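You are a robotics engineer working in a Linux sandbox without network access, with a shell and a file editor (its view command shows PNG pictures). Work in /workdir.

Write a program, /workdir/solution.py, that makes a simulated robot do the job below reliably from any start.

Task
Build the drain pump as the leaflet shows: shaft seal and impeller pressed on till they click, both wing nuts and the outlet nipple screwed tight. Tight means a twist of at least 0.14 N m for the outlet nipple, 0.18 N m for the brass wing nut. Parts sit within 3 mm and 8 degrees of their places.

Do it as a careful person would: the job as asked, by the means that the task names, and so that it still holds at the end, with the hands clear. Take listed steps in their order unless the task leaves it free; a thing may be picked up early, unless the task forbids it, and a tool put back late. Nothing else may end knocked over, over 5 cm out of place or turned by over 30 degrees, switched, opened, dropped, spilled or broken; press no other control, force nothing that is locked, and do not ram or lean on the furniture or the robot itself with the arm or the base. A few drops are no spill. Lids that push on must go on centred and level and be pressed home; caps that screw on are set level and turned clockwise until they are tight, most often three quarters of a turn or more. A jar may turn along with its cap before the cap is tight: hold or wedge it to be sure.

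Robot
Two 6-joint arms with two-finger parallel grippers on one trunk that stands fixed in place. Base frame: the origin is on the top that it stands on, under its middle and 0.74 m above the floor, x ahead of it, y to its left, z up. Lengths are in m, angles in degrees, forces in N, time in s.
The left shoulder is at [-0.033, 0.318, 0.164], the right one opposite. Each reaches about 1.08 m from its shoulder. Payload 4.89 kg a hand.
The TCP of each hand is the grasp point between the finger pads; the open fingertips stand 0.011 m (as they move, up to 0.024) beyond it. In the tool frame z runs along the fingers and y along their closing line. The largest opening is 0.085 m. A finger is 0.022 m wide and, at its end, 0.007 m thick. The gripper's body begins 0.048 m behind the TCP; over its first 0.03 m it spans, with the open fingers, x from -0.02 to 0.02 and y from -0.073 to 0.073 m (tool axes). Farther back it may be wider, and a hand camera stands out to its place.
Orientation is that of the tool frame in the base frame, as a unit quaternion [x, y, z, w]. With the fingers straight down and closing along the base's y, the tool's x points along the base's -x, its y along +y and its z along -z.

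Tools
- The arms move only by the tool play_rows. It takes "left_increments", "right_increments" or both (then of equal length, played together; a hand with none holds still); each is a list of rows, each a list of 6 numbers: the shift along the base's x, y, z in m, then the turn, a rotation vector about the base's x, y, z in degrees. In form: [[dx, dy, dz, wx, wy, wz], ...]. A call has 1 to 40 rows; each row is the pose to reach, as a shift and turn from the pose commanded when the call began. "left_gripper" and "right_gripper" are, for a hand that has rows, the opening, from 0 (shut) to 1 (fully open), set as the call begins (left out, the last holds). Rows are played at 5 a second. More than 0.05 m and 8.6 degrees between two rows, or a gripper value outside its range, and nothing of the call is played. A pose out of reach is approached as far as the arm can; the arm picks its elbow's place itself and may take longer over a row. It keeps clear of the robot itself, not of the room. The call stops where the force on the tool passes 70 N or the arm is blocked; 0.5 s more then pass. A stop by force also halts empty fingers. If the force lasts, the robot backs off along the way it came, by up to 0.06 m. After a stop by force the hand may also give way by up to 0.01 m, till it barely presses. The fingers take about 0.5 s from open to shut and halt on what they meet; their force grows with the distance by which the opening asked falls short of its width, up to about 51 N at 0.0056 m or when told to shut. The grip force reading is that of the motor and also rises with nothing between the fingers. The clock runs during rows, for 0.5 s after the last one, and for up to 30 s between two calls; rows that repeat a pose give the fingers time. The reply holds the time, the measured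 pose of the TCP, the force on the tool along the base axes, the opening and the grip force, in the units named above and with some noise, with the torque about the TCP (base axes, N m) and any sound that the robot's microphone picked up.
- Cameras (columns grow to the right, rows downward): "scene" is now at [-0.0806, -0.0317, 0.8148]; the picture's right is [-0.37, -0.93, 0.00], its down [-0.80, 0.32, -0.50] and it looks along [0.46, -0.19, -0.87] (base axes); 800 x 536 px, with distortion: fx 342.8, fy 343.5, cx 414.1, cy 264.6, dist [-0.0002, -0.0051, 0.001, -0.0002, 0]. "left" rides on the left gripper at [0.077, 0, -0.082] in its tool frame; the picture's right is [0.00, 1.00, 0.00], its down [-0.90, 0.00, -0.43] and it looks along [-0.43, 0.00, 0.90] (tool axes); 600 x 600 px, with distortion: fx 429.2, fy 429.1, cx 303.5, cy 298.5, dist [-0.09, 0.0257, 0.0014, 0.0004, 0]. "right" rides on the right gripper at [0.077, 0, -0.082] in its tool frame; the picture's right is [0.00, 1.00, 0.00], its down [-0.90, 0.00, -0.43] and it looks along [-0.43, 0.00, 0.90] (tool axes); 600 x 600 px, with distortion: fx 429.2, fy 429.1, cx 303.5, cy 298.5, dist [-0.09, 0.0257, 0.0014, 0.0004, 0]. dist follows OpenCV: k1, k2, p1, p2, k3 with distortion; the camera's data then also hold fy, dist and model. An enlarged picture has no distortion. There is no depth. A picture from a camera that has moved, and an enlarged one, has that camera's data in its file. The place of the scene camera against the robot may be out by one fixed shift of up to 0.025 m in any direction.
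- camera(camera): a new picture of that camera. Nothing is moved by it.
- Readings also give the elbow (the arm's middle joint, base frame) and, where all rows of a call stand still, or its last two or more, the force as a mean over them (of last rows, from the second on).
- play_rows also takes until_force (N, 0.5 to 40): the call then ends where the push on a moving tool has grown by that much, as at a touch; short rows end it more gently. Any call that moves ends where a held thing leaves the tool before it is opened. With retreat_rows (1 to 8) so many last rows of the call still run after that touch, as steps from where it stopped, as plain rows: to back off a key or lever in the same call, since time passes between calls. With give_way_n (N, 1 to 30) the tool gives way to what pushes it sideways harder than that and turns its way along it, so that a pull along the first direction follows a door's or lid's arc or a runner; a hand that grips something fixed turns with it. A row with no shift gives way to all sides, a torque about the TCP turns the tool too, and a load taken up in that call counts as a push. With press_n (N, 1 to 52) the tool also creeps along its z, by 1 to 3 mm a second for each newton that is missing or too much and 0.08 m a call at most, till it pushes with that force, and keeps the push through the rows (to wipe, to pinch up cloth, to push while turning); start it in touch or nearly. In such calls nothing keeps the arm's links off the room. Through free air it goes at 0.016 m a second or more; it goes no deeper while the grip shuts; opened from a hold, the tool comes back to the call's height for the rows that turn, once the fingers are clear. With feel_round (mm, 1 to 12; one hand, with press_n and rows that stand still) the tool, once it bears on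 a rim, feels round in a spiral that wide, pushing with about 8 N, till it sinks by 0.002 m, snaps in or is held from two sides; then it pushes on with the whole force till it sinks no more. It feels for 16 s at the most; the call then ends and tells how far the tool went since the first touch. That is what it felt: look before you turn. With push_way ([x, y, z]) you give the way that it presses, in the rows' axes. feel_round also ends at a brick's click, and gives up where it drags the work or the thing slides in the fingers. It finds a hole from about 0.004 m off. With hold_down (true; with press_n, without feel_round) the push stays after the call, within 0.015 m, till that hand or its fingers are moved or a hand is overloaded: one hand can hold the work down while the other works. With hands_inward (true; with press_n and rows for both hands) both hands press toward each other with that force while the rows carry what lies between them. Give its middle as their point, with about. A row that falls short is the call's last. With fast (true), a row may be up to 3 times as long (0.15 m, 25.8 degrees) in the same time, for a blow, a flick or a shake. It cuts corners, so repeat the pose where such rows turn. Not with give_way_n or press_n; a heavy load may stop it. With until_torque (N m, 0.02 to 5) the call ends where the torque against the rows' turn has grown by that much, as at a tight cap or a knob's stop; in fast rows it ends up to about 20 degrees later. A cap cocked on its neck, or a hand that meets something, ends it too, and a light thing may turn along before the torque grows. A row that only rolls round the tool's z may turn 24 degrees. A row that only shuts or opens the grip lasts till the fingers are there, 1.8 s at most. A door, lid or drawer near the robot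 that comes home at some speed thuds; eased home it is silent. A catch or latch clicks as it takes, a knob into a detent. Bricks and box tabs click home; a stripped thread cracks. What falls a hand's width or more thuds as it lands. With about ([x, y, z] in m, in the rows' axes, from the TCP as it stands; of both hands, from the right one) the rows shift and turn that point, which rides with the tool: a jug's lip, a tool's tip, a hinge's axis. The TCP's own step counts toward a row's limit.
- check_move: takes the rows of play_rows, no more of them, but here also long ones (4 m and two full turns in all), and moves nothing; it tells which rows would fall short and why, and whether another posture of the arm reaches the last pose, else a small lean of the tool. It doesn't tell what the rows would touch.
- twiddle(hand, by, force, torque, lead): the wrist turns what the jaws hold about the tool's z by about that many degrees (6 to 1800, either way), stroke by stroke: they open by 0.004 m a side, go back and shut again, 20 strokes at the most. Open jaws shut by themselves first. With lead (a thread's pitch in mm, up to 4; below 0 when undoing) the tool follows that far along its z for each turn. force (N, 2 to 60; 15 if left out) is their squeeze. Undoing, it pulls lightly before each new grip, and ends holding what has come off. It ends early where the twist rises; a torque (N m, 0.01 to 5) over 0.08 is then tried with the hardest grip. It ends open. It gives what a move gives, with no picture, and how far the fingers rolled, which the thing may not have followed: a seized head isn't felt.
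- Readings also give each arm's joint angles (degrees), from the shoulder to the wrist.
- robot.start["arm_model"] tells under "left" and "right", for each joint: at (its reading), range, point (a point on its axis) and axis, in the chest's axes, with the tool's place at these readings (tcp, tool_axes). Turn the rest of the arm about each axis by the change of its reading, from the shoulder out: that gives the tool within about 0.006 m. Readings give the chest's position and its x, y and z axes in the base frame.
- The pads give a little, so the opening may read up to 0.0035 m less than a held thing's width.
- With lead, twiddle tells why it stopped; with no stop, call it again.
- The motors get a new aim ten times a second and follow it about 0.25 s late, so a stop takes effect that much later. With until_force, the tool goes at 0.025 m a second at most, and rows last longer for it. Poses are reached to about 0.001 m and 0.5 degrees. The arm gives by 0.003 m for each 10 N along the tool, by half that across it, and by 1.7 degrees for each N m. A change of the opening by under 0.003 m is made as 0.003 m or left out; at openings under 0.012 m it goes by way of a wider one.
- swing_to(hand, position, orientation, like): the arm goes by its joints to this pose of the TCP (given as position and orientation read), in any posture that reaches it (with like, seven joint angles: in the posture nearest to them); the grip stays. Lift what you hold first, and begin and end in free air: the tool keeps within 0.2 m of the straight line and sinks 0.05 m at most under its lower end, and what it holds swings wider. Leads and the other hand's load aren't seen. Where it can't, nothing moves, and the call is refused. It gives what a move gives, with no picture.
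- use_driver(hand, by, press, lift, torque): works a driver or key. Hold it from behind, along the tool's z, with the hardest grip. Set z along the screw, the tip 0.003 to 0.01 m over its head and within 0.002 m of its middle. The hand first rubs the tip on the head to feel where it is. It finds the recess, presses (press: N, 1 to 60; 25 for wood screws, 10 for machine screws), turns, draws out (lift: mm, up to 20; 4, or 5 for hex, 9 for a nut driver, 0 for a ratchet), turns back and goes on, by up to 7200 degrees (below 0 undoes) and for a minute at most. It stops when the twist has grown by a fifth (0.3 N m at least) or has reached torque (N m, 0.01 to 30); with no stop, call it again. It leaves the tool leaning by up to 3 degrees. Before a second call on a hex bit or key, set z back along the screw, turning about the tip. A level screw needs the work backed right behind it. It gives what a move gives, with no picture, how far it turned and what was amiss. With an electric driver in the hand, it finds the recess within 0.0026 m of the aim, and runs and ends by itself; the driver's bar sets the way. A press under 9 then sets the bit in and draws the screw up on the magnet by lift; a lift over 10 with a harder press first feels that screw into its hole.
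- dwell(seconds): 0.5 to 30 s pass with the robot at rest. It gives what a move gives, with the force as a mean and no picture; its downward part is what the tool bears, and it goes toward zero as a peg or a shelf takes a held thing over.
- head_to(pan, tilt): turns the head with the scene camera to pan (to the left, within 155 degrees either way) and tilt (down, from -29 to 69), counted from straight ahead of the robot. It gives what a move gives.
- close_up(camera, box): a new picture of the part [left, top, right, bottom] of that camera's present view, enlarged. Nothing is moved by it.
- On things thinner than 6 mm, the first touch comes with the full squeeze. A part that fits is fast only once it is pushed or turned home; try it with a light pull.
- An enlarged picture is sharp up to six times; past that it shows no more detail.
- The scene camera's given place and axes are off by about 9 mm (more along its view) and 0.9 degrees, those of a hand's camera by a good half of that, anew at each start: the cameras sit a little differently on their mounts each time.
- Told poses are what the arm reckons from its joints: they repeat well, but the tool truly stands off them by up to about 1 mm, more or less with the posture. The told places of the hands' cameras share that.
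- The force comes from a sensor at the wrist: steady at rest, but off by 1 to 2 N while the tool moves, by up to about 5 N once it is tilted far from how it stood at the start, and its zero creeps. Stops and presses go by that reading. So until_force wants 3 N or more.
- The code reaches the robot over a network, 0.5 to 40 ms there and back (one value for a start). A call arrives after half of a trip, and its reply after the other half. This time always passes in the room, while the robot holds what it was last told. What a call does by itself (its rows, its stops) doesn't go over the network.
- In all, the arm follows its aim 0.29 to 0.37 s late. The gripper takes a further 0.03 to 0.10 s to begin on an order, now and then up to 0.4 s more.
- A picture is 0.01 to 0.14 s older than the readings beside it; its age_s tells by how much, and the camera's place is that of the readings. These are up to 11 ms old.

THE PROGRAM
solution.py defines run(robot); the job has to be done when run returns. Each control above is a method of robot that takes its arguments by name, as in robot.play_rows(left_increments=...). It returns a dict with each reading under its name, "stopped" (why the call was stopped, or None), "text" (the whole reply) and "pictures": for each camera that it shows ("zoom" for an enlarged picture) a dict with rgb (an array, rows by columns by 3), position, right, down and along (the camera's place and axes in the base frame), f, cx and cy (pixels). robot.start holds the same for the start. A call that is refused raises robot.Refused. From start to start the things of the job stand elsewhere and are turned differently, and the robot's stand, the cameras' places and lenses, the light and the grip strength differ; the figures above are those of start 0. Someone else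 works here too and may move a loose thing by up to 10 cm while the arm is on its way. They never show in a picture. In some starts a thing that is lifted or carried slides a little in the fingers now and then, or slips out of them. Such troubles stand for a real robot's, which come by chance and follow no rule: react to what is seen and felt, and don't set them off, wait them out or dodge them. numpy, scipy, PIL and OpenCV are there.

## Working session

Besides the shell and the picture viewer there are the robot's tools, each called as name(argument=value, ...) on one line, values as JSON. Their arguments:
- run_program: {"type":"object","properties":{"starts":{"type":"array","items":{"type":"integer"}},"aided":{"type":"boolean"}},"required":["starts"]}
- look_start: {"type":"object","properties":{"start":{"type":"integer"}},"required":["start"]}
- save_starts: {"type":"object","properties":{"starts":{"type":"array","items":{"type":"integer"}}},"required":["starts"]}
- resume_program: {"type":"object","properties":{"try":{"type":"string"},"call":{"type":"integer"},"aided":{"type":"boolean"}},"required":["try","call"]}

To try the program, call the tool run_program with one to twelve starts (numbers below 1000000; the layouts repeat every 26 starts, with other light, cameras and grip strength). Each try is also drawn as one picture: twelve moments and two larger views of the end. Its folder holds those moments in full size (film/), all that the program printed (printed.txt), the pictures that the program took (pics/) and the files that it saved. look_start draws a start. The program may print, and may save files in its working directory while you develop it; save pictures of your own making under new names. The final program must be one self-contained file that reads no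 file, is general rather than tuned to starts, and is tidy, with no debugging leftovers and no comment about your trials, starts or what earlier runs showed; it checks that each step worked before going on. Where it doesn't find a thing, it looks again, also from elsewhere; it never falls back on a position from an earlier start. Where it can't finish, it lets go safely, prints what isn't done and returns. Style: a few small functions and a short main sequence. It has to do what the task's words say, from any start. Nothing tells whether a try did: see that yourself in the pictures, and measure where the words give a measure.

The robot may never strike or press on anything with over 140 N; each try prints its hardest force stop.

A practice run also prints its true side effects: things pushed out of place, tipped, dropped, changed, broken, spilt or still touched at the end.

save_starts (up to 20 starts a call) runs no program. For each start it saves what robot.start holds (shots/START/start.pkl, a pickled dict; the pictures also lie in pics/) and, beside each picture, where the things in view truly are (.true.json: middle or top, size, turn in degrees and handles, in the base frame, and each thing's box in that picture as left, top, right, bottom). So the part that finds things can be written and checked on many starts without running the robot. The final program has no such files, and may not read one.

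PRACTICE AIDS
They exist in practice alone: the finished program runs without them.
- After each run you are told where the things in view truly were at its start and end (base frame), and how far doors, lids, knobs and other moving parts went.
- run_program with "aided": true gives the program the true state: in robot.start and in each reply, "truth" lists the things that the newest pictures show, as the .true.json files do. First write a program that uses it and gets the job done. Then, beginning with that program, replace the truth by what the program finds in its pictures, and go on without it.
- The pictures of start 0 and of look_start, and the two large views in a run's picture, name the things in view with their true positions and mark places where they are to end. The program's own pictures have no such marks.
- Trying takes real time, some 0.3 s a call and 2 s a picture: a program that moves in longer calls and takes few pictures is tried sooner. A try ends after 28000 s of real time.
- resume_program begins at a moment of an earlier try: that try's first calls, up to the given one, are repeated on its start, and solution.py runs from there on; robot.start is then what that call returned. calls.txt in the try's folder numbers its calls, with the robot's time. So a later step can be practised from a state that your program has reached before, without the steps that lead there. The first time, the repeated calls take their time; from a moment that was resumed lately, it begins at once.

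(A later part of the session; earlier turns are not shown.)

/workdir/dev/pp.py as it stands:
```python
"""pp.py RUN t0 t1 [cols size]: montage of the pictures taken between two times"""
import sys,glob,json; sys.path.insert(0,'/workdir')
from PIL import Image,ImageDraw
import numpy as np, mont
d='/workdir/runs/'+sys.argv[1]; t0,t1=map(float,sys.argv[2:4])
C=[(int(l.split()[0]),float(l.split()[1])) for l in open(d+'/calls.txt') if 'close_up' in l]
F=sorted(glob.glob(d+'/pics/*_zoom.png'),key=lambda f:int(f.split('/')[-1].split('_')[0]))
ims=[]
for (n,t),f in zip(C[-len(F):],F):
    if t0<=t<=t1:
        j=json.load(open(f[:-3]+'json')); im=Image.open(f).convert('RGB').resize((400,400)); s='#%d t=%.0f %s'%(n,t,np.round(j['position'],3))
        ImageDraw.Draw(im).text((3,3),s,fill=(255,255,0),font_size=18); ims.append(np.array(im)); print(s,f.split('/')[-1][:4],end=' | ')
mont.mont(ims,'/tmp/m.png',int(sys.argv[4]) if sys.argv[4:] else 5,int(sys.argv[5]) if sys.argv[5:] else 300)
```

View /workdir/runs/080_start127/film.png

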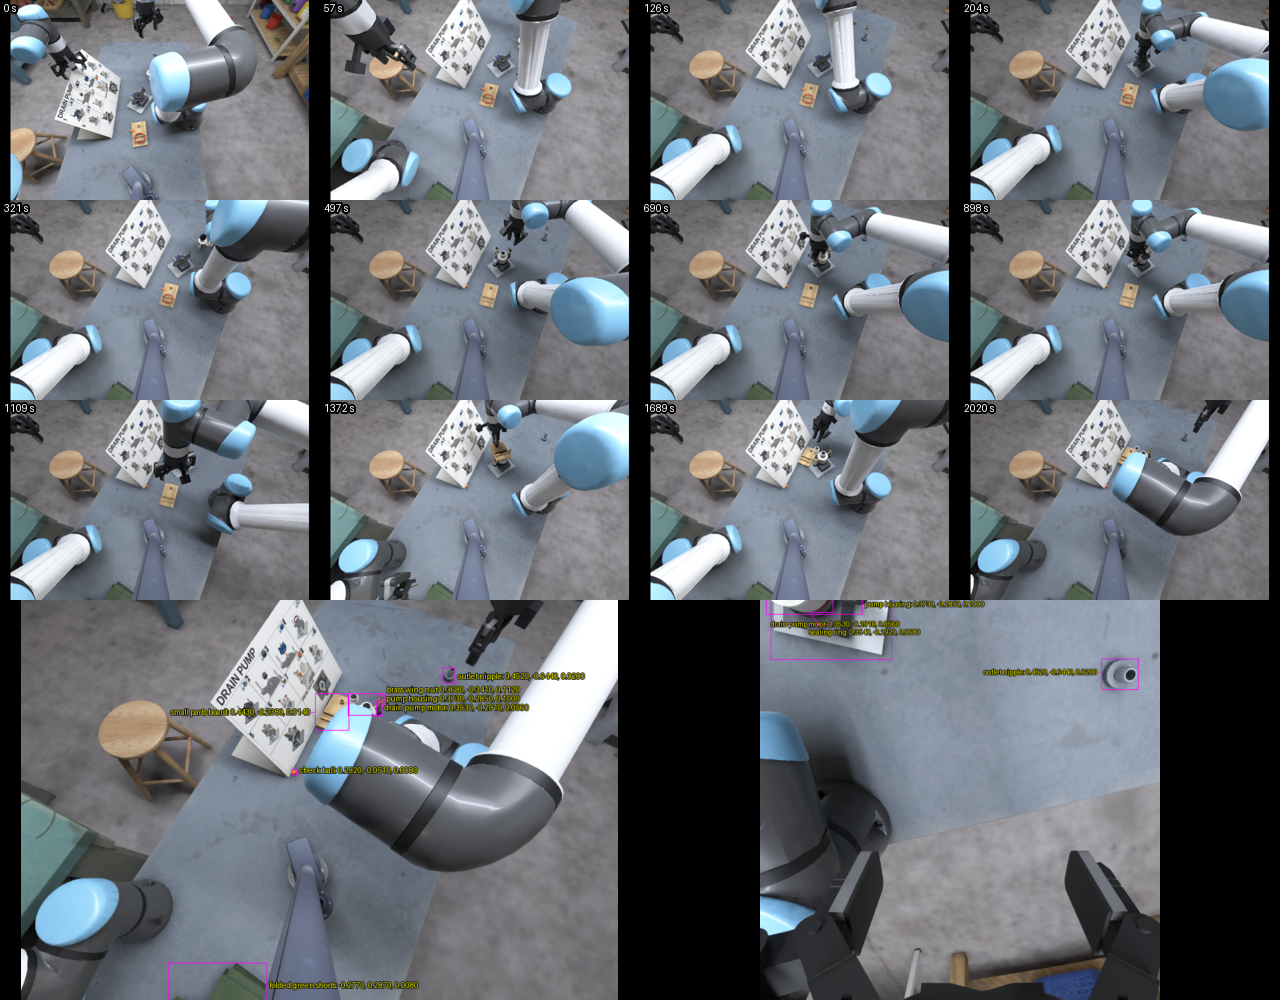

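```bash
cd /workdir && python dev/pp.py 080_start127 950 1380 8 200
```

```text
#576 t=966 [ 0.464 -0.57   0.387] 628_ | #578 t=973 [ 0.691 -0.532  0.327] 630_ | #580 t=978 [ 0.23  -0.691  0.387] 632_ | #583 t=989 [ 0.891 -0.18   0.386] 635_ | #585 t=996 [ 0.375 -0.286  0.387] 638_ | #587 t=1005 [ 0.613 -0.661  0.386] 640_ | #589 t=1009 [ 0.343 -0.653  0.387] 642_ | #592 t=1016 [ 0.116 -0.047  0.388] 645_ | #594 t=1024 [-0.166 -0.27   0.385] 647_ | #596 t=1030 [ 0.184 -0.026  0.328] 649_ | #598 t=1033 [-0.01  -0.187  0.386] 651_ | #600 t=1038 [0.117 0.001 0.387] 653_ | #602 t=1041 [0.201 0.057 0.327] 655_ | #605 t=1051 [ 0.388 -0.472  0.386] 659_ | #607 t=1059 [ 0.686 -0.492  0.386] 661_ | #609 t=1063 [ 0.529 -0.66   0.387] 663_ | #613 t=1077 [-0.1   -0.18   0.387] 667_ | #616 t=1085 [ 0.891 -0.18   0.386] 670_ | #619 t=1096 [-0.053 -0.204  0.387] 673_ | #621 t=1100 [0.118 0.    0.386] 675_ | #623 t=1103 [0.199 0.057 0.328] 677_ | #625 t=1109 [ 0.079 -0.15   0.387] 680_ | #627 t=1116 [ 0.429 -0.27   0.215] 682_ | #628 t=1116 [ 0.429 -0.27   0.215] 683_ | #632 t=1125 [ 0.364 -0.096  0.388] 687_ | #633 t=1130 [ 0.364 -0.096  0.387] 688_ | #634 t=1130 [ 0.364 -0.096  0.387] 689_ | #636 t=1134 [ 0.415 -0.346  0.387] 691_ | #637 t=1136 [ 0.415 -0.346  0.387] 692_ | #638 t=1136 [ 0.415 -0.346  0.387] 693_ | #639 t=1136 [ 0.415 -0.346  0.387] 694_ | #640 t=1136 [ 0.415 -0.346  0.387] 695_ | #641 t=1136 [ 0.415 -0.346  0.387] 696_ | #643 t=1140 [ 0.2   -0.234  0.386] 698_ | #644 t=1145 [ 0.2   -0.234  0.386] 699_ | #645 t=1145 [ 0.2   -0.234  0.386] 700_ | #648 t=1152 [ 0.778 -0.368  0.386] 703_ | #649 t=1152 [ 0.778 -0.368  0.386] 704_ | #650 t=1153 [ 0.778 -0.368  0.386] 705_ | #652 t=1157 [ 0.213 -0.204  0.387] 707_ | #653 t=1162 [ 0.213 -0.204  0.387] 708_ | #654 t=1162 [ 0.213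 -0.204  0.387] 709_ | #656 t=1166 [0.145 0.078 0.386] 711_ | #657 t=1172 [0.145 0.078 0.386] 712_ | #658 t=1172 [0.145 0.078 0.386] 714_ | #659 t=1172 [0.145 0.078 0.386] 715_ | #660 t=1172 [0.145 0.078 0.386] 716_ | #662 t=1176 [ 0.08  -0.09   0.387] 718_ | #663 t=1179 [ 0.08  -0.09   0.387] 719_ | #664 t=1179 [ 0.08  -0.09   0.387] 720_ | #665 t=1180 [ 0.08  -0.09   0.387] 721_ | #667 t=1185 [ 0.374 -0.494  0.387] 723_ | #668 t=1190 [ 0.374 -0.493  0.387] 724_ | #669 t=1190 [ 0.374 -0.493  0.387] 725_ | #671 t=1194 [ 0.5   -0.449  0.387] 727_ | #672 t=1195 [ 0.5   -0.449  0.387] 728_ | #674 t=1199 [ 0.625 -0.434  0.386] 730_ | #675 t=1199 [ 0.625 -0.434  0.386] 731_ | #678 t=1207 [-0.16  -0.204  0.387] 734_ | #679 t=1209 [-0.16  -0.204  0.387] 735_ | #682 t=1217 [ 0.119 -0.038  0.386] 738_ | #683 t=1217 [ 0.119 -0.038  0.386] 739_ | #685 t=1221 [-0.148 -0.175  0.386] 741_ | #686 t=1224 [-0.148 -0.175  0.386] 742_ | #687 t=1224 [-0.148 -0.175  0.386] 743_ | #688 t=1224 [-0.148 -0.175  0.386] 744_ | #689 t=1224 [-0.148 -0.175  0.386] 745_ | #690 t=1224 [-0.148 -0.175  0.386] 746_ | #693 t=1238 [ 0.77  -0.653  0.387] 750_ | #694 t=1238 [ 0.77  -0.653  0.387] 751_ | #696 t=1241 [ 0.621 -0.87   0.386] 753_ | #697 t=1243 [ 0.621 -0.87   0.386] 754_ | #700 t=1249 [ 0.866 -0.09   0.387] 757_ | #701 t=1251 [ 0.866 -0.09   0.387] 758_ | #704 t=1260 [0.451 0.353 0.327] 761_ | #705 t=1260 [0.451 0.353 0.326] 762_ | #706 t=1260 [0.451 0.353 0.326] 763_ | #709 t=1269 [ 0.158 -0.132  0.206] 766_ | #710 t=1269 [ 0.158 -0.132  0.206] 767_ | #714 t=1276 [ 0.055 -0.134  0.387] 771_ | #715 t=1281 [ 0.055 -0.134  0.387] 772_ | #716 t=1282 [ 0.055 -0.134  0.387] 773_ | #717 t=1282 [ 0.055 -0.134  0.387] 774_ | #718 t=1282 [ 0.055 -0.134  0.387] 775_ | #720 t=1285 [ 0.162 -0.232  0.388] 777_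 | #721 t=1290 [ 0.162 -0.232  0.388] 778_ | #722 t=1290 [ 0.162 -0.232  0.388] 779_ | #724 t=1293 [ 0.517 -0.125  0.386] 781_ | #725 t=1296 [ 0.517 -0.125  0.386] 782_ | #726 t=1296 [ 0.517 -0.125  0.386] 783_ | #729 t=1304 [-0.04  -0.33   0.388] 787_ | #730 t=1308 [-0.04  -0.33   0.388] 788_ | #731 t=1308 [-0.04  -0.33   0.388] 789_ | #732 t=1308 [-0.04  -0.33   0.388] 790_ | #734 t=1311 [ 0.184 -0.055  0.386] 792_ | #735 t=1312 [ 0.184 -0.055  0.386] 793_ | #736 t=1312 [ 0.184 -0.055  0.386] 794_ | #738 t=1317 [-0.22  -0.36   0.387] 796_ | #739 t=1318 [-0.22  -0.359  0.387] 797_ | #740 t=1318 [-0.22  -0.36   0.387] 798_ | #742 t=1324 [ 0.281 -0.123  0.206] 800_ | #743 t=1324 [ 0.281 -0.123  0.206] 801_ | #745 t=1326 [ 0.287 -0.118  0.147] 803_ | #750 t=1334 [ 0.284 -0.122  0.141] 808_ | #753 t=1339 [ 0.442 -0.194  0.24 ] 811_ | #754 t=1339 [ 0.442 -0.194  0.241] 812_ | #755 t=1339 [ 0.442 -0.194  0.241] 813_ | #757 t=1342 [ 0.443 -0.195  0.224] 815_ | #759 t=1345 [ 0.444 -0.195  0.224] 817_ | #761 t=1347 [ 0.444 -0.195  0.224] 819_ | #763 t=1350 [ 0.445 -0.196  0.224] 821_ | #765 t=1351 [ 0.446 -0.196  0.225] 823_ | #767 t=1353 [ 0.447 -0.196  0.224] 825_ | #769 t=1355 [ 0.447 -0.196  0.224] 827_ | #771 t=1358 [ 0.448 -0.196  0.223] 829_ | #773 t=1360 [ 0.449 -0.197  0.222] 831_ | #775 t=1362 [ 0.45  -0.197  0.223] 833_ | #777 t=1364 [ 0.451 -0.197  0.223] 835_ | #780 t=1367 [-0.128  0.238  0.5  ] 838_ | #782 t=1372 [ 0.453 -0.198  0.221] 841_ | #784 t=1374 [ 0.453 -0.198  0.222] 843_ | #786 t=1377 [ 0.455 -0.198  0.222] 845_ | #788 t=1379 [ 0.455 -0.198  0.222] 847_ | 
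```

View /tmp/m.png

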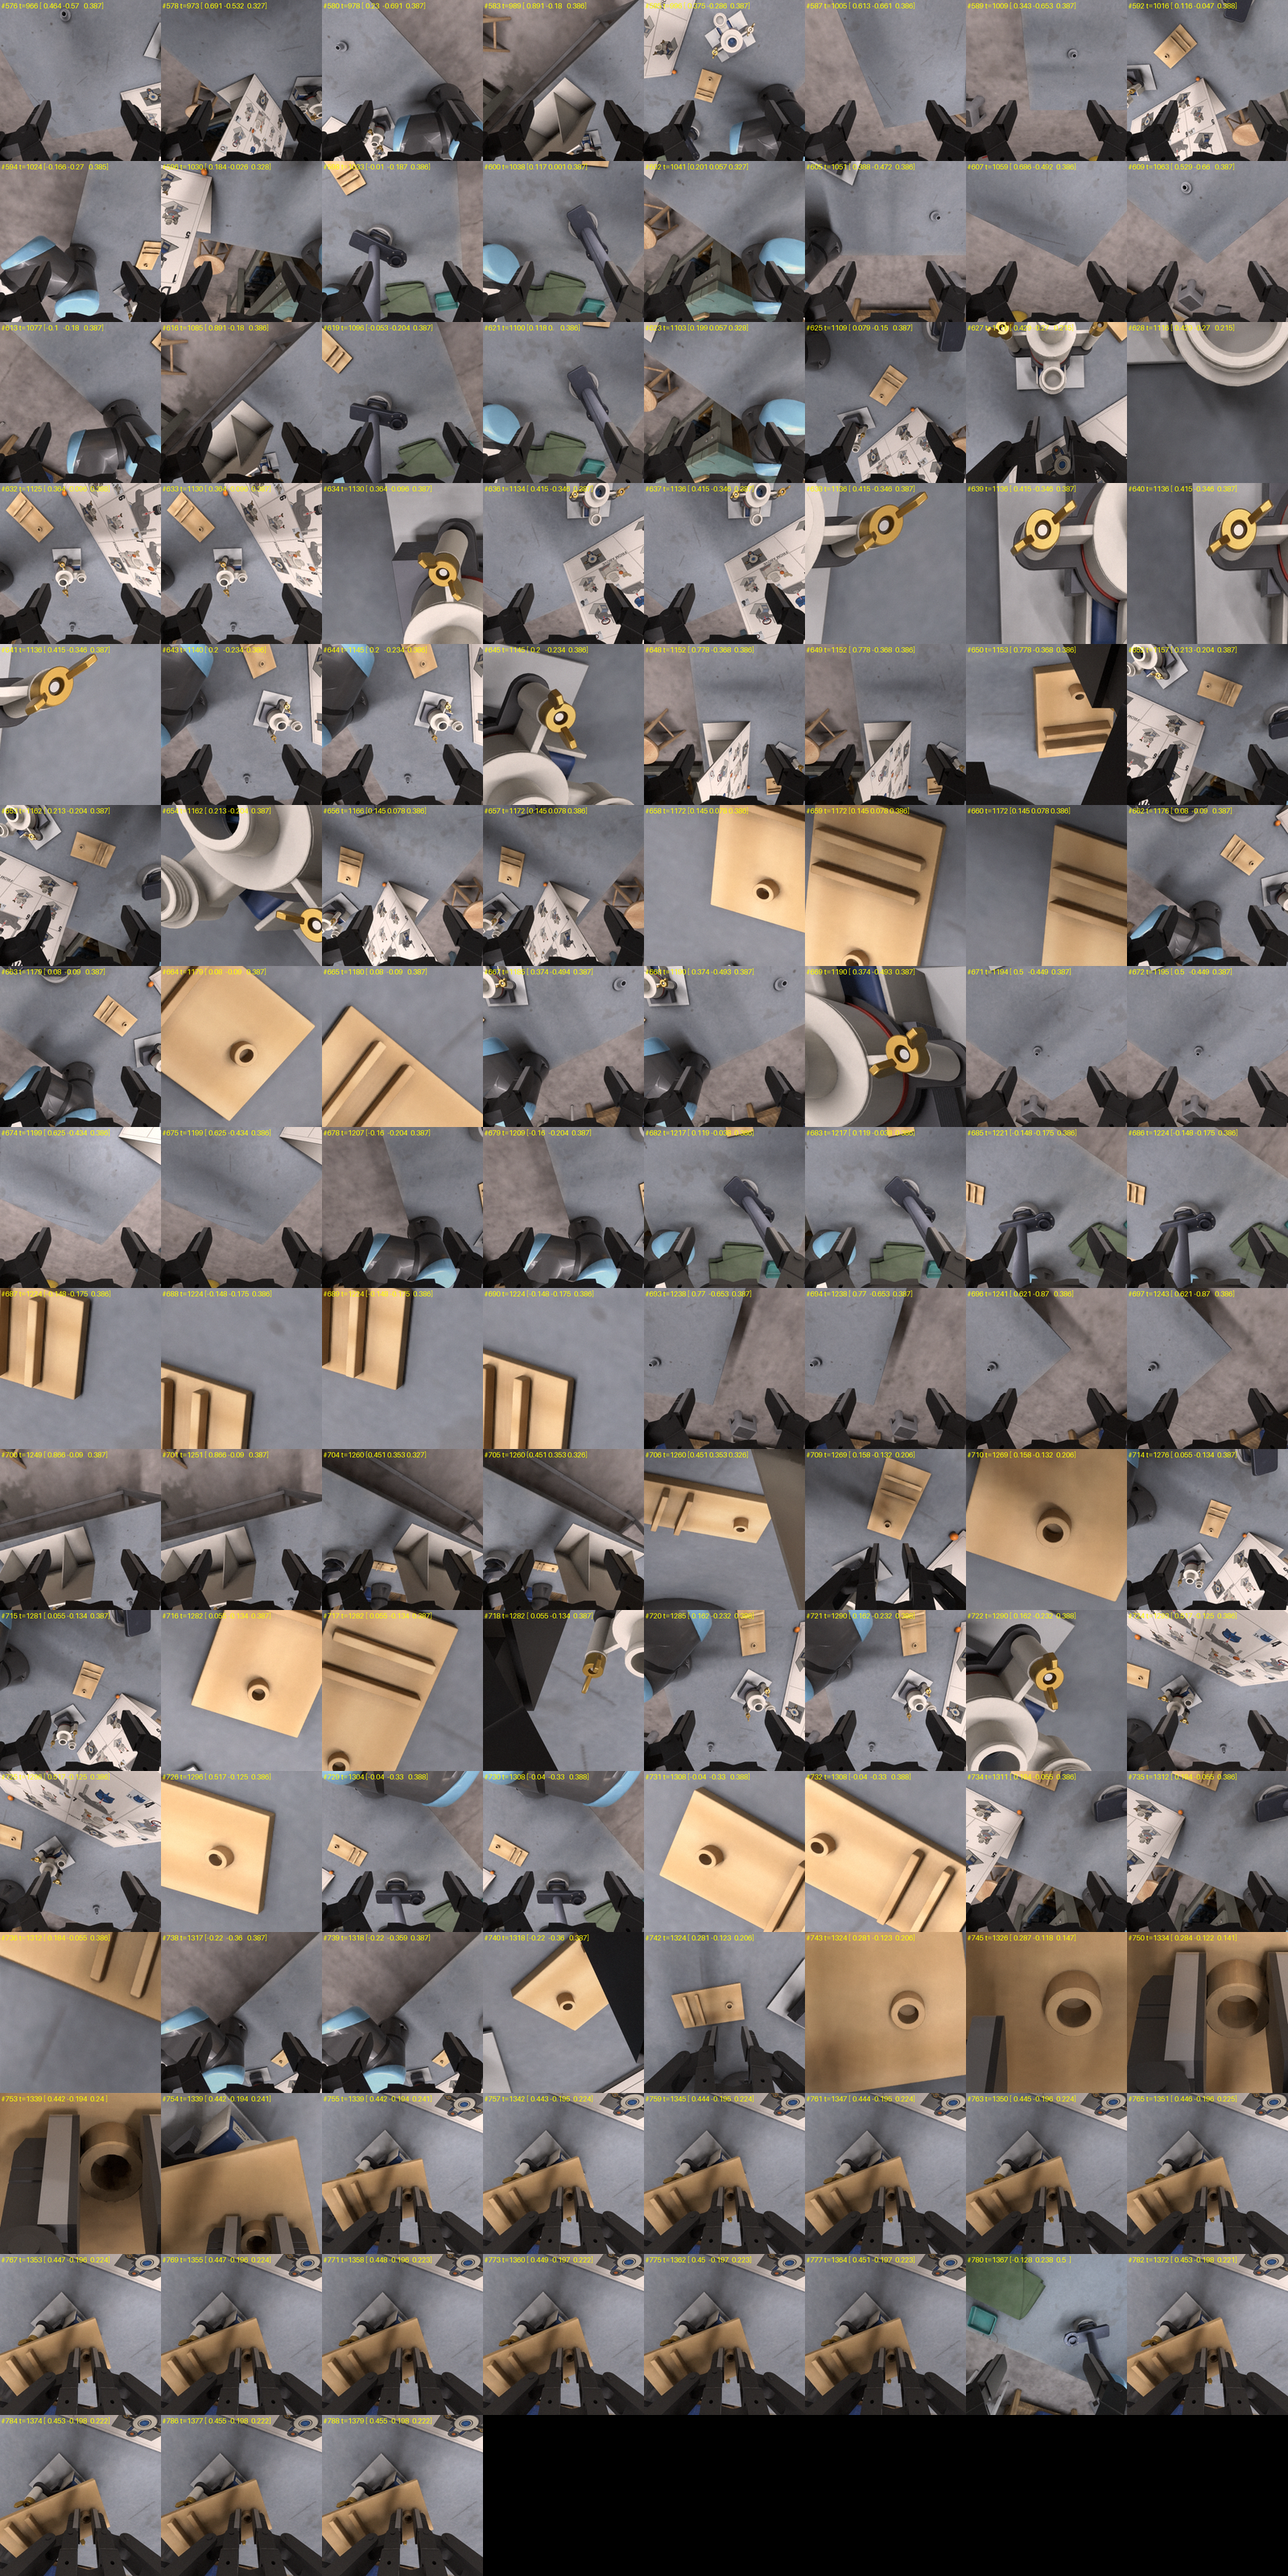

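```bash
cd /workdir && cat src/c_see.py
```

```text
# ---------------------------------------------------------------- measuring in pictures

def fingertips(width):
    """How far the fingertips stand beyond the TCP at this opening."""
    return min(np.sqrt(0.0571 ** 2 - (width / 2 - 0.005) ** 2) - 0.032, 0.024)


def shaded(balls, points, eye):
    """Which points have one of the balls between them and the eye."""
    rays, centres = points - eye, balls[:, :3] - eye
    lengths, onto = dot(rays, rays)[:, None], rays @ centres.T
    part = np.clip(onto / lengths, 0.1, 1)
    return (dot(centres, centres) - 2 * part * onto + part ** 2 * lengths < balls[:, 3] ** 2).any(1)


class View:
    """An undistorted picture; mount is the small error of its camera's told place (a row)."""

    def __init__(self, picture, mount, balls=np.zeros((0, 4)), tool=None, width=0.0):
        self.rgb, self.f = picture['rgb'], picture['f']
        self.centre = np.array([picture['cx'], picture['cy']])
        axes = np.transpose([picture['right'], picture['down'], picture['along']])
        self.told = frame(picture['position'], Rotation.from_matrix(axes).as_rotvec(degrees=True))
        self.mount, self.balls, self.tool, self.width, self.screens = mount, balls, tool, width, []
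        self.fields = {}
        self.tones = np.sqrt(cv2.GaussianBlur(self.rgb.astype(np.float32), (0, 0), 1.0) + 4)

    @property
    def camera(self):
        return self.told @ frame(self.mount[:3], self.mount[3:])

    def project(self, points):
        local = carry(inv(self.camera), points)
        return self.f * local[..., :2] / np.maximum(local[..., 2:], MM) + self.centre

    def shows(self, points):
        """Which points lie in the picture and not behind the robot or one of the screening things."""
        pixels, eye = self.project(points), self.camera[:3, 3]
        inside = ((pixels > 4) & (pixels < np.array(self.rgb.shape[1::-1]) - 5)).all(1)
        inside &= ~shaded(self.balls, points, eye)
        for thing in self.screens:
            inside &= ~hidden(thing.shape.solids, carry(inv(thing.pose), points), carry(inv(thing.pose), eye))
        if self.tool is None:
            return inside
        gap, tip = self.width / 2 / MM - 1, fingertips(self.width) / MM + 2
        fingers = [block(-x, x, *sorted((s * gap, s * (gap + thick))), -80, tip - back)
                   for x, thick, back in ((13, 11, 0), (15, 22, 22), (21, 45, 40)) for s in SIDES]
        to_tool = inv(self.tool)
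        return inside & ~hidden(np.array(fingers) * MM, carry(to_tool, points), (to_tool @ self.camera)[:3, 3])

    def colours(self, points):
        return cv2.remap(self.tones, self.project(points).astype(np.float32), None, cv2.INTER_LINEAR,
                         borderMode=cv2.BORDER_REPLICATE)

    def directions(self, blur):
        if blur not in self.fields:
            self.fields[blur] = directions(self.tones, blur)
        return self.fields[blur]

    def outline(self, thing):
        """A thing's visible edge points: in its own frame, as pixels, and their normals in the picture."""
        points, tangents = thing.shape.outline((inv(thing.pose) @ self.camera)[:3, 3])
        shown = self.shows(carry(thing.pose, points))
        points, tangents = points[shown], tangents[shown]
        pixels = self.project(carry(thing.pose, points))
        along = self.project(carry(thing.pose, points + 0.1 * MM * tangents)) - pixels
        return points, pixels, along[:, ::-1] * (1, -1) / (norm(along, axis=1, keepdims=True) + 1e-9)

    def edges_near(self, pixels, normals, reach):
        """For each pixel, how far along its normal the likeliest edge lies, and how strong that is."""
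        steps = np.linspace(-reach, reach, 41)
        step, profile = steps[1] - steps[0], 0
        for aside in (-2, 0, 2):
            at = (pixels + aside * normals[:, ::-1] * (1, -1))[:, None] + steps[:, None] * normals[:, None]
            profile += cv2.remap(self.tones, at.astype(np.float32), None, cv2.INTER_CUBIC,
                                 borderMode=cv2.BORDER_REPLICATE) / 3
        slope = norm(gaussian_filter1d(profile, max(0.7, 0.7 / step), axis=1, order=1, mode='nearest'), axis=2) / step
        peaks = (slope[:, 1:-1] >= slope[:, :-2]) & (slope[:, 1:-1] > slope[:, 2:])
        best = (peaks * np.sqrt(slope[:, 1:-1]) * np.exp(-(steps[1:-1] / reach) ** 2)).argmax(1)
        rows = np.arange(len(best))
        a, b, c = (slope[rows, best + k] for k in range(3))
        between = np.clip(0.5 * (a - c) / np.minimum(a - 2 * b + c, -1e-9), -1, 1)
        return steps[best + 1] + step * between, b * peaks[rows, best]


def edge_equations(view, thing, reach):
    """How far (m) the picture's edges lie from the model's, and how that changes with its pose and the mount."""
    points, pixels, normals = view.outline(thing)
    if len(points) < 8:
        return np.zeros(0), np.zeros((0, 12)), np.zeros(0), 1.0
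    camera, world = view.camera, carry(thing.pose, points)
    local = carry(inv(camera), world)
    pixel = local[:, 2].mean() / view.f
    offsets, strength = view.edges_near(pixels, normals, max(reach / pixel, 2.5))
    across = np.c_[normals, -dot(normals, local[:, :2]) / local[:, 2]] * (local[:, 2].mean() / local[:, 2:])
    in_base = across @ camera[:3, :3].T
    slopes = np.c_[in_base, np.radians(np.cross(world - thing.pose[:3, 3], in_base)),
                   -across, -np.radians(np.cross(local, across))]
    return offsets * pixel, slopes, np.clip(strength / 0.4, 0, 1) * (strength > 0.08), pixel


FIXED, STANDING, GRIPPED = (0,) * 6, (0.02, 0.02, 0, 0, 0, 20), (0.0015, 0.0007, 0.003, 2, 5, 4)
RAISED, LEANING = (0.02, 0.02, 0.02, 0, 0, 20), (0.02, 0.02, 0.02, 20, 20, 20)
FINE = (2, 1.5, 1, 0.7, 0.5, 0.4)


def fit(views, thing, reaches, freedom=STANDING, mount_freedom=FIXED, axes=np.eye(3)):
    """Moves a thing (and the views' mount) till its edges match the pictures; gives the share that do.

    freedom is how far it is likely to be off, in shifts and turns along the axes."""
    spread = block_diag(axes * freedom[:3], axes * freedom[3:], np.diag(mount_freedom))
    moved = np.zeros(12)
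    for reach in np.array(reaches) * MM:
        equations = [edge_equations(view, thing, reach) for view in views]
        gaps, slopes, weights = (np.concatenate(part) for part in list(zip(*equations))[:3])
        if len(gaps) == 0:
            return 0.0
        scale = max(reach / 3, 0.8 * max(e[3] for e in equations))
        slopes, step = slopes @ spread, np.zeros(12)
        for _ in range(10):
            trust = (weights / (1 + ((gaps - slopes @ step) / scale) ** 2)) ** 2 / (3 * scale) ** 2
            step = np.linalg.solve(slopes.T * trust @ slopes + np.eye(12), slopes.T * trust @ gaps - moved)
        moved += step
        thing.pose = displaced(thing.pose, (spread @ step)[:6])
        views[0].mount += (spread @ step)[6:]
        hits = weights * (abs(gaps - slopes @ step) < 1.5 * scale)
    by_view = np.split(hits, np.cumsum([len(e[0]) for e in equations]))
    return np.prod([part.mean() ** (len(part) / len(hits)) for part in by_view if len(part)])


def directions(tones, blur):
    """The edge direction at each pixel as a doubled angle, of length up to 1."""
    tones = cv2.GaussianBlur(tones, (0, 0), blur)
    slope = cv2.Sobel(tones, cv2.CV_32F, 1, 0) + 1j * cv2.Sobel(tones, cv2.CV_32F, 0, 1)
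    return (slope ** 2).sum(2) / ((abs(slope) ** 2).sum(2) + 4 / blur ** 2)


def slide(view, thing, reach, turns=(0,), grain=1.0):
    """Shifts a thing over the table, by up to reach, and turns it to where its outline fits the picture best.

    grain is the blur (mm) at which they are compared."""
    pixel = norm(thing.middle - view.camera[:3, 3]) / view.f
    blur = max(round(grain * MM / pixel), 1.5)
    field, start, best, step = view.directions(blur), thing.pose, 0.0, 1.25 * blur * pixel
    grid = np.arange(-int(reach / step), int(reach / step) + 1) * step
    shifts = np.array(list(itertools.product(grid, grid, [0])))
    moves = view.project(thing.middle + shifts) - view.project(thing.middle)
    for turn in turns:
        trial = thing.at(start @ spin(turn))
        _, pixels, normals = view.outline(trial)
        if len(pixels) < 12:
            continue
        at = np.clip(pixels[::2] + moves[:, None] + 0.5, 0, np.array(field.shape[::-1]) - 1).astype(int)
        scores = (field[at[..., 1], at[..., 0]] @ (normals[::2] @ (1, -1j)) ** 2).real / at.shape[1]
        if scores.max() > best:
            best, thing.pose = scores.max(), frame(shifts[scores.argmax()]) @ trial.pose
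    return best


def circle_map(view, kind, ground):
    """How well the circles round a kind's axis match the picture, for each place on a grid of the table."""
    score = 0
    for radius, height in kind.circles:
        field = directions(view.colours(ground + UP * (height * MM + kind.floor)), 0.9)
        span = np.arange(-int(radius / kind.grain) - 1, int(radius / kind.grain) + 2)
        offset = span + 1j * span[:, None]
        weight = np.maximum(1 - abs(abs(offset) - radius / kind.grain), 0)
        kernel = weight / weight.sum() * np.exp(2j * np.angle(offset))
        score += cv2.filter2D(field.real, -1, kernel.real) + cv2.filter2D(field.imag, -1, kernel.imag)
    return score / len(kind.circles)


def print_map(view, light, pose, ground):
    """How well the leaflet's print matches the picture, for each place on a grid in the axes of a pose."""
    match = power = 0
    for row, pattern in enumerate(PRINT - PRINT.mean()):
        pixels = view.project(carry(pose, ground + np.array(on_panel(7, 15 * row + 7)) * MM))
        seen = cv2.remap(light, pixels.astype(np.float32), None, cv2.INTER_LINEAR)
        match += cv2.filter2D(seen, -1, pattern[None])
        power += cv2.filter2D(seen ** 2, -1, 1 + 0 * pattern[None])
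    return match / np.sqrt(PRINT.size * PRINT.var() * (power + 0.3 * PRINT.size))


def leaflet_in(view, guess=None):
    """The leaflet where its print matches a picture best, anywhere or near a guess; None if it doesn't."""
    start, reach, turns = (guess.pose, 6, range(-8, 9, 2)) if guess else (frame(), 45, range(0, 360, 5))
    grain = 0.015 * view.f / norm(start[:3, 3] + 0.13 * UP - view.camera[:3, 3])
    light = view.tones.min(2)
    light = np.clip(cv2.GaussianBlur(light, (0, 0), 0.3 * grain) - cv2.GaussianBlur(light, (0, 0), 2 * grain), -2, 2)
    ground = np.dstack(np.meshgrid(np.arange(-reach - 14, reach + 15), np.arange(-reach, reach + 1), [0])) * 0.015
    scores = np.array([print_map(view, light, start @ spin(turn), ground)[:, 14:-14] for turn in turns])
    turn, *place = np.unravel_index(scores.argmax(), scores.shape)
    pose = start @ spin(turns[turn]) @ frame(ground[:, 14:][tuple(place)])
    leaflet = Thing(KINDS['leaflet'], pose, score=scores.max())
    found = leaflet.score > 0.22 and fit([view], leaflet, (25, 20, 15, 10, 6), (0.02, 0.02, 0, 0, 0, 5)) > 0.35
    return leaflet if found else None


def of_tint(kind, tones):
    tints, (low, high) = -2 * np.diff(np.log(tones)), np.reshape(kind.tint, (2, 2)).T
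    return ((low < tints) & (tints < high)).all(-1)


def tinted(view, thing):
    """Whether the picture has the thing's colour at its place."""
    radius, height = thing.kind.skin
    spots = np.array([rim(8, 0)[:, :3] * part * radius / 8 + height * UP for part in (0.8, 1, 1.2)]) * MM
    share = of_tint(thing.kind, view.colours(carry(thing.pose, spots))).mean()
    return share > (0.7 if thing.kind.tint is GREY else 0.25)


def match(view, thing, reaches, freedom=STANDING):
    """Fits a thing to a picture, and scores it by how many of its edges are in view and agree."""
    share = fit([view], thing, reaches, freedom)
    shown = view.shows(thing.edges).mean()
    thing.score = np.sqrt(share * slide(view, thing, 0, grain=0) * min(shown / 0.8, 1))
    return thing.score


def matches(view, thing, reach, turns=None):
    """Fits a thing that stands within reach, at any turn if none are given; tells whether it is there."""
    kind = thing.kind
    if turns is None:
        turns = np.arange(0, kind.period or 1, min(np.degrees(4 * kind.grain * MM / thing.shape.radius), 10))
    slide(view, thing, reach, turns, kind.grain)
    return match(view, thing, np.array([2, 1.4, 1, 1]) * kind.grain) > kind.needs and tinted(view, thing)


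def sightings(view, kind, area, plausible):
    """The things of a kind that a picture shows standing at plausible places in an area of the table (two corners)."""
    ground = np.dstack(np.meshgrid(*(np.arange(low, high, kind.grain * MM) for low, high in np.transpose(area)), [0]))
    scores = circle_map(view, kind, ground)
    peaks = (scores == cv2.dilate(scores, np.ones((9, 9)))) & (scores > 0.3)
    things = [Thing(kind, frame(place + UP * kind.floor)) for place in ground[peaks][np.argsort(-scores[peaks])[:150]]]
    things = itertools.compress(things, view.shows(np.reshape([thing.middle for thing in things], (-1, 3))))
    likely = (thing for thing in things if tinted(view, thing) and plausible(thing))
    things = itertools.islice(likely, 2 + 2 * kind.count)
    found = [thing for thing in things if matches(view, thing, 2 * kind.grain * MM)]
    return sorted(found, key=lambda thing: -thing.score)


def lumps(view, kind):
    """The lines of sight along which edges of a kind's colour run in all directions, as round a small thing."""
    size = 0.6 * kind.shape.radius * view.f / view.camera[2, 3]
    field = view.directions(1.5) * cv2.dilate(of_tint(kind, view.tones).astype(np.uint8), np.ones((5, 5)))
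    strength, across, slanted = (cv2.GaussianBlur(part, (0, 0), size) for part in (abs(field), field.real, field.imag))
    scores = strength - np.hypot(across, slanted)
    peaks = np.argwhere((scores == cv2.dilate(scores, np.ones((int(2 * size),) * 2))) & (scores > 0.15))[:, ::-1]
    return np.c_[(peaks - view.centre) / view.f, np.ones(len(peaks))] @ view.camera[:3, :3].T


def tumbled(view, kind, point):
    """The thing of a kind that fits a picture best near a point, whether standing, leaning or lying."""
    tilts = (25, 60, 90, 110, 127) if kind.name in TIPPED_GRIPS else (25,)
    rests = [frame()] + [spin(turn) @ frame(turn=(tilt, 0, 0)) for tilt in tilts for turn in range(0, 360, 15)]
    trials = [Thing(kind, frame(point) @ rest @ rise(-kind.shape.height / 2)) for rest in rests]
    trials.sort(key=lambda trial: -slide(view, trial, 0.004 + 0.5 * kind.shape.radius, range(0, kind.period or 1, 20)))
    return max(trials[:8], key=lambda trial: match(view, trial, (3, 2) + FINE, LEANING))
```

```bash
cd /workdir && ls && wc -l src/*.py
```

```text
dev
fake
fake_old
layouts.py
mont.py
pics
runs
shots
solution.py
src
src_bak_030
src_bak_035
src_bak_036
src_bak_040
src_bak_049
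src_bak_055
src_bak_056
src_bak_059
src_bak_069
src_bak_070
src_bak_072
src_bak_076
src_bak_080
start0
tools_show.py
v
    97 src/a_geo.py
   238 src/b_shapes.py
   260 src/c_see.py
    82 src/d_kin.py
   104 src/e_arm.py
   330 src/f_plan.py
   181 src/g_find.py
   499 src/h_hand.py
   414 src/i_build.py
    22 src/x_dbg.py
    79 src/x_exp.py
   118 src/y.py
    13 src/z.py
  2437 total
```

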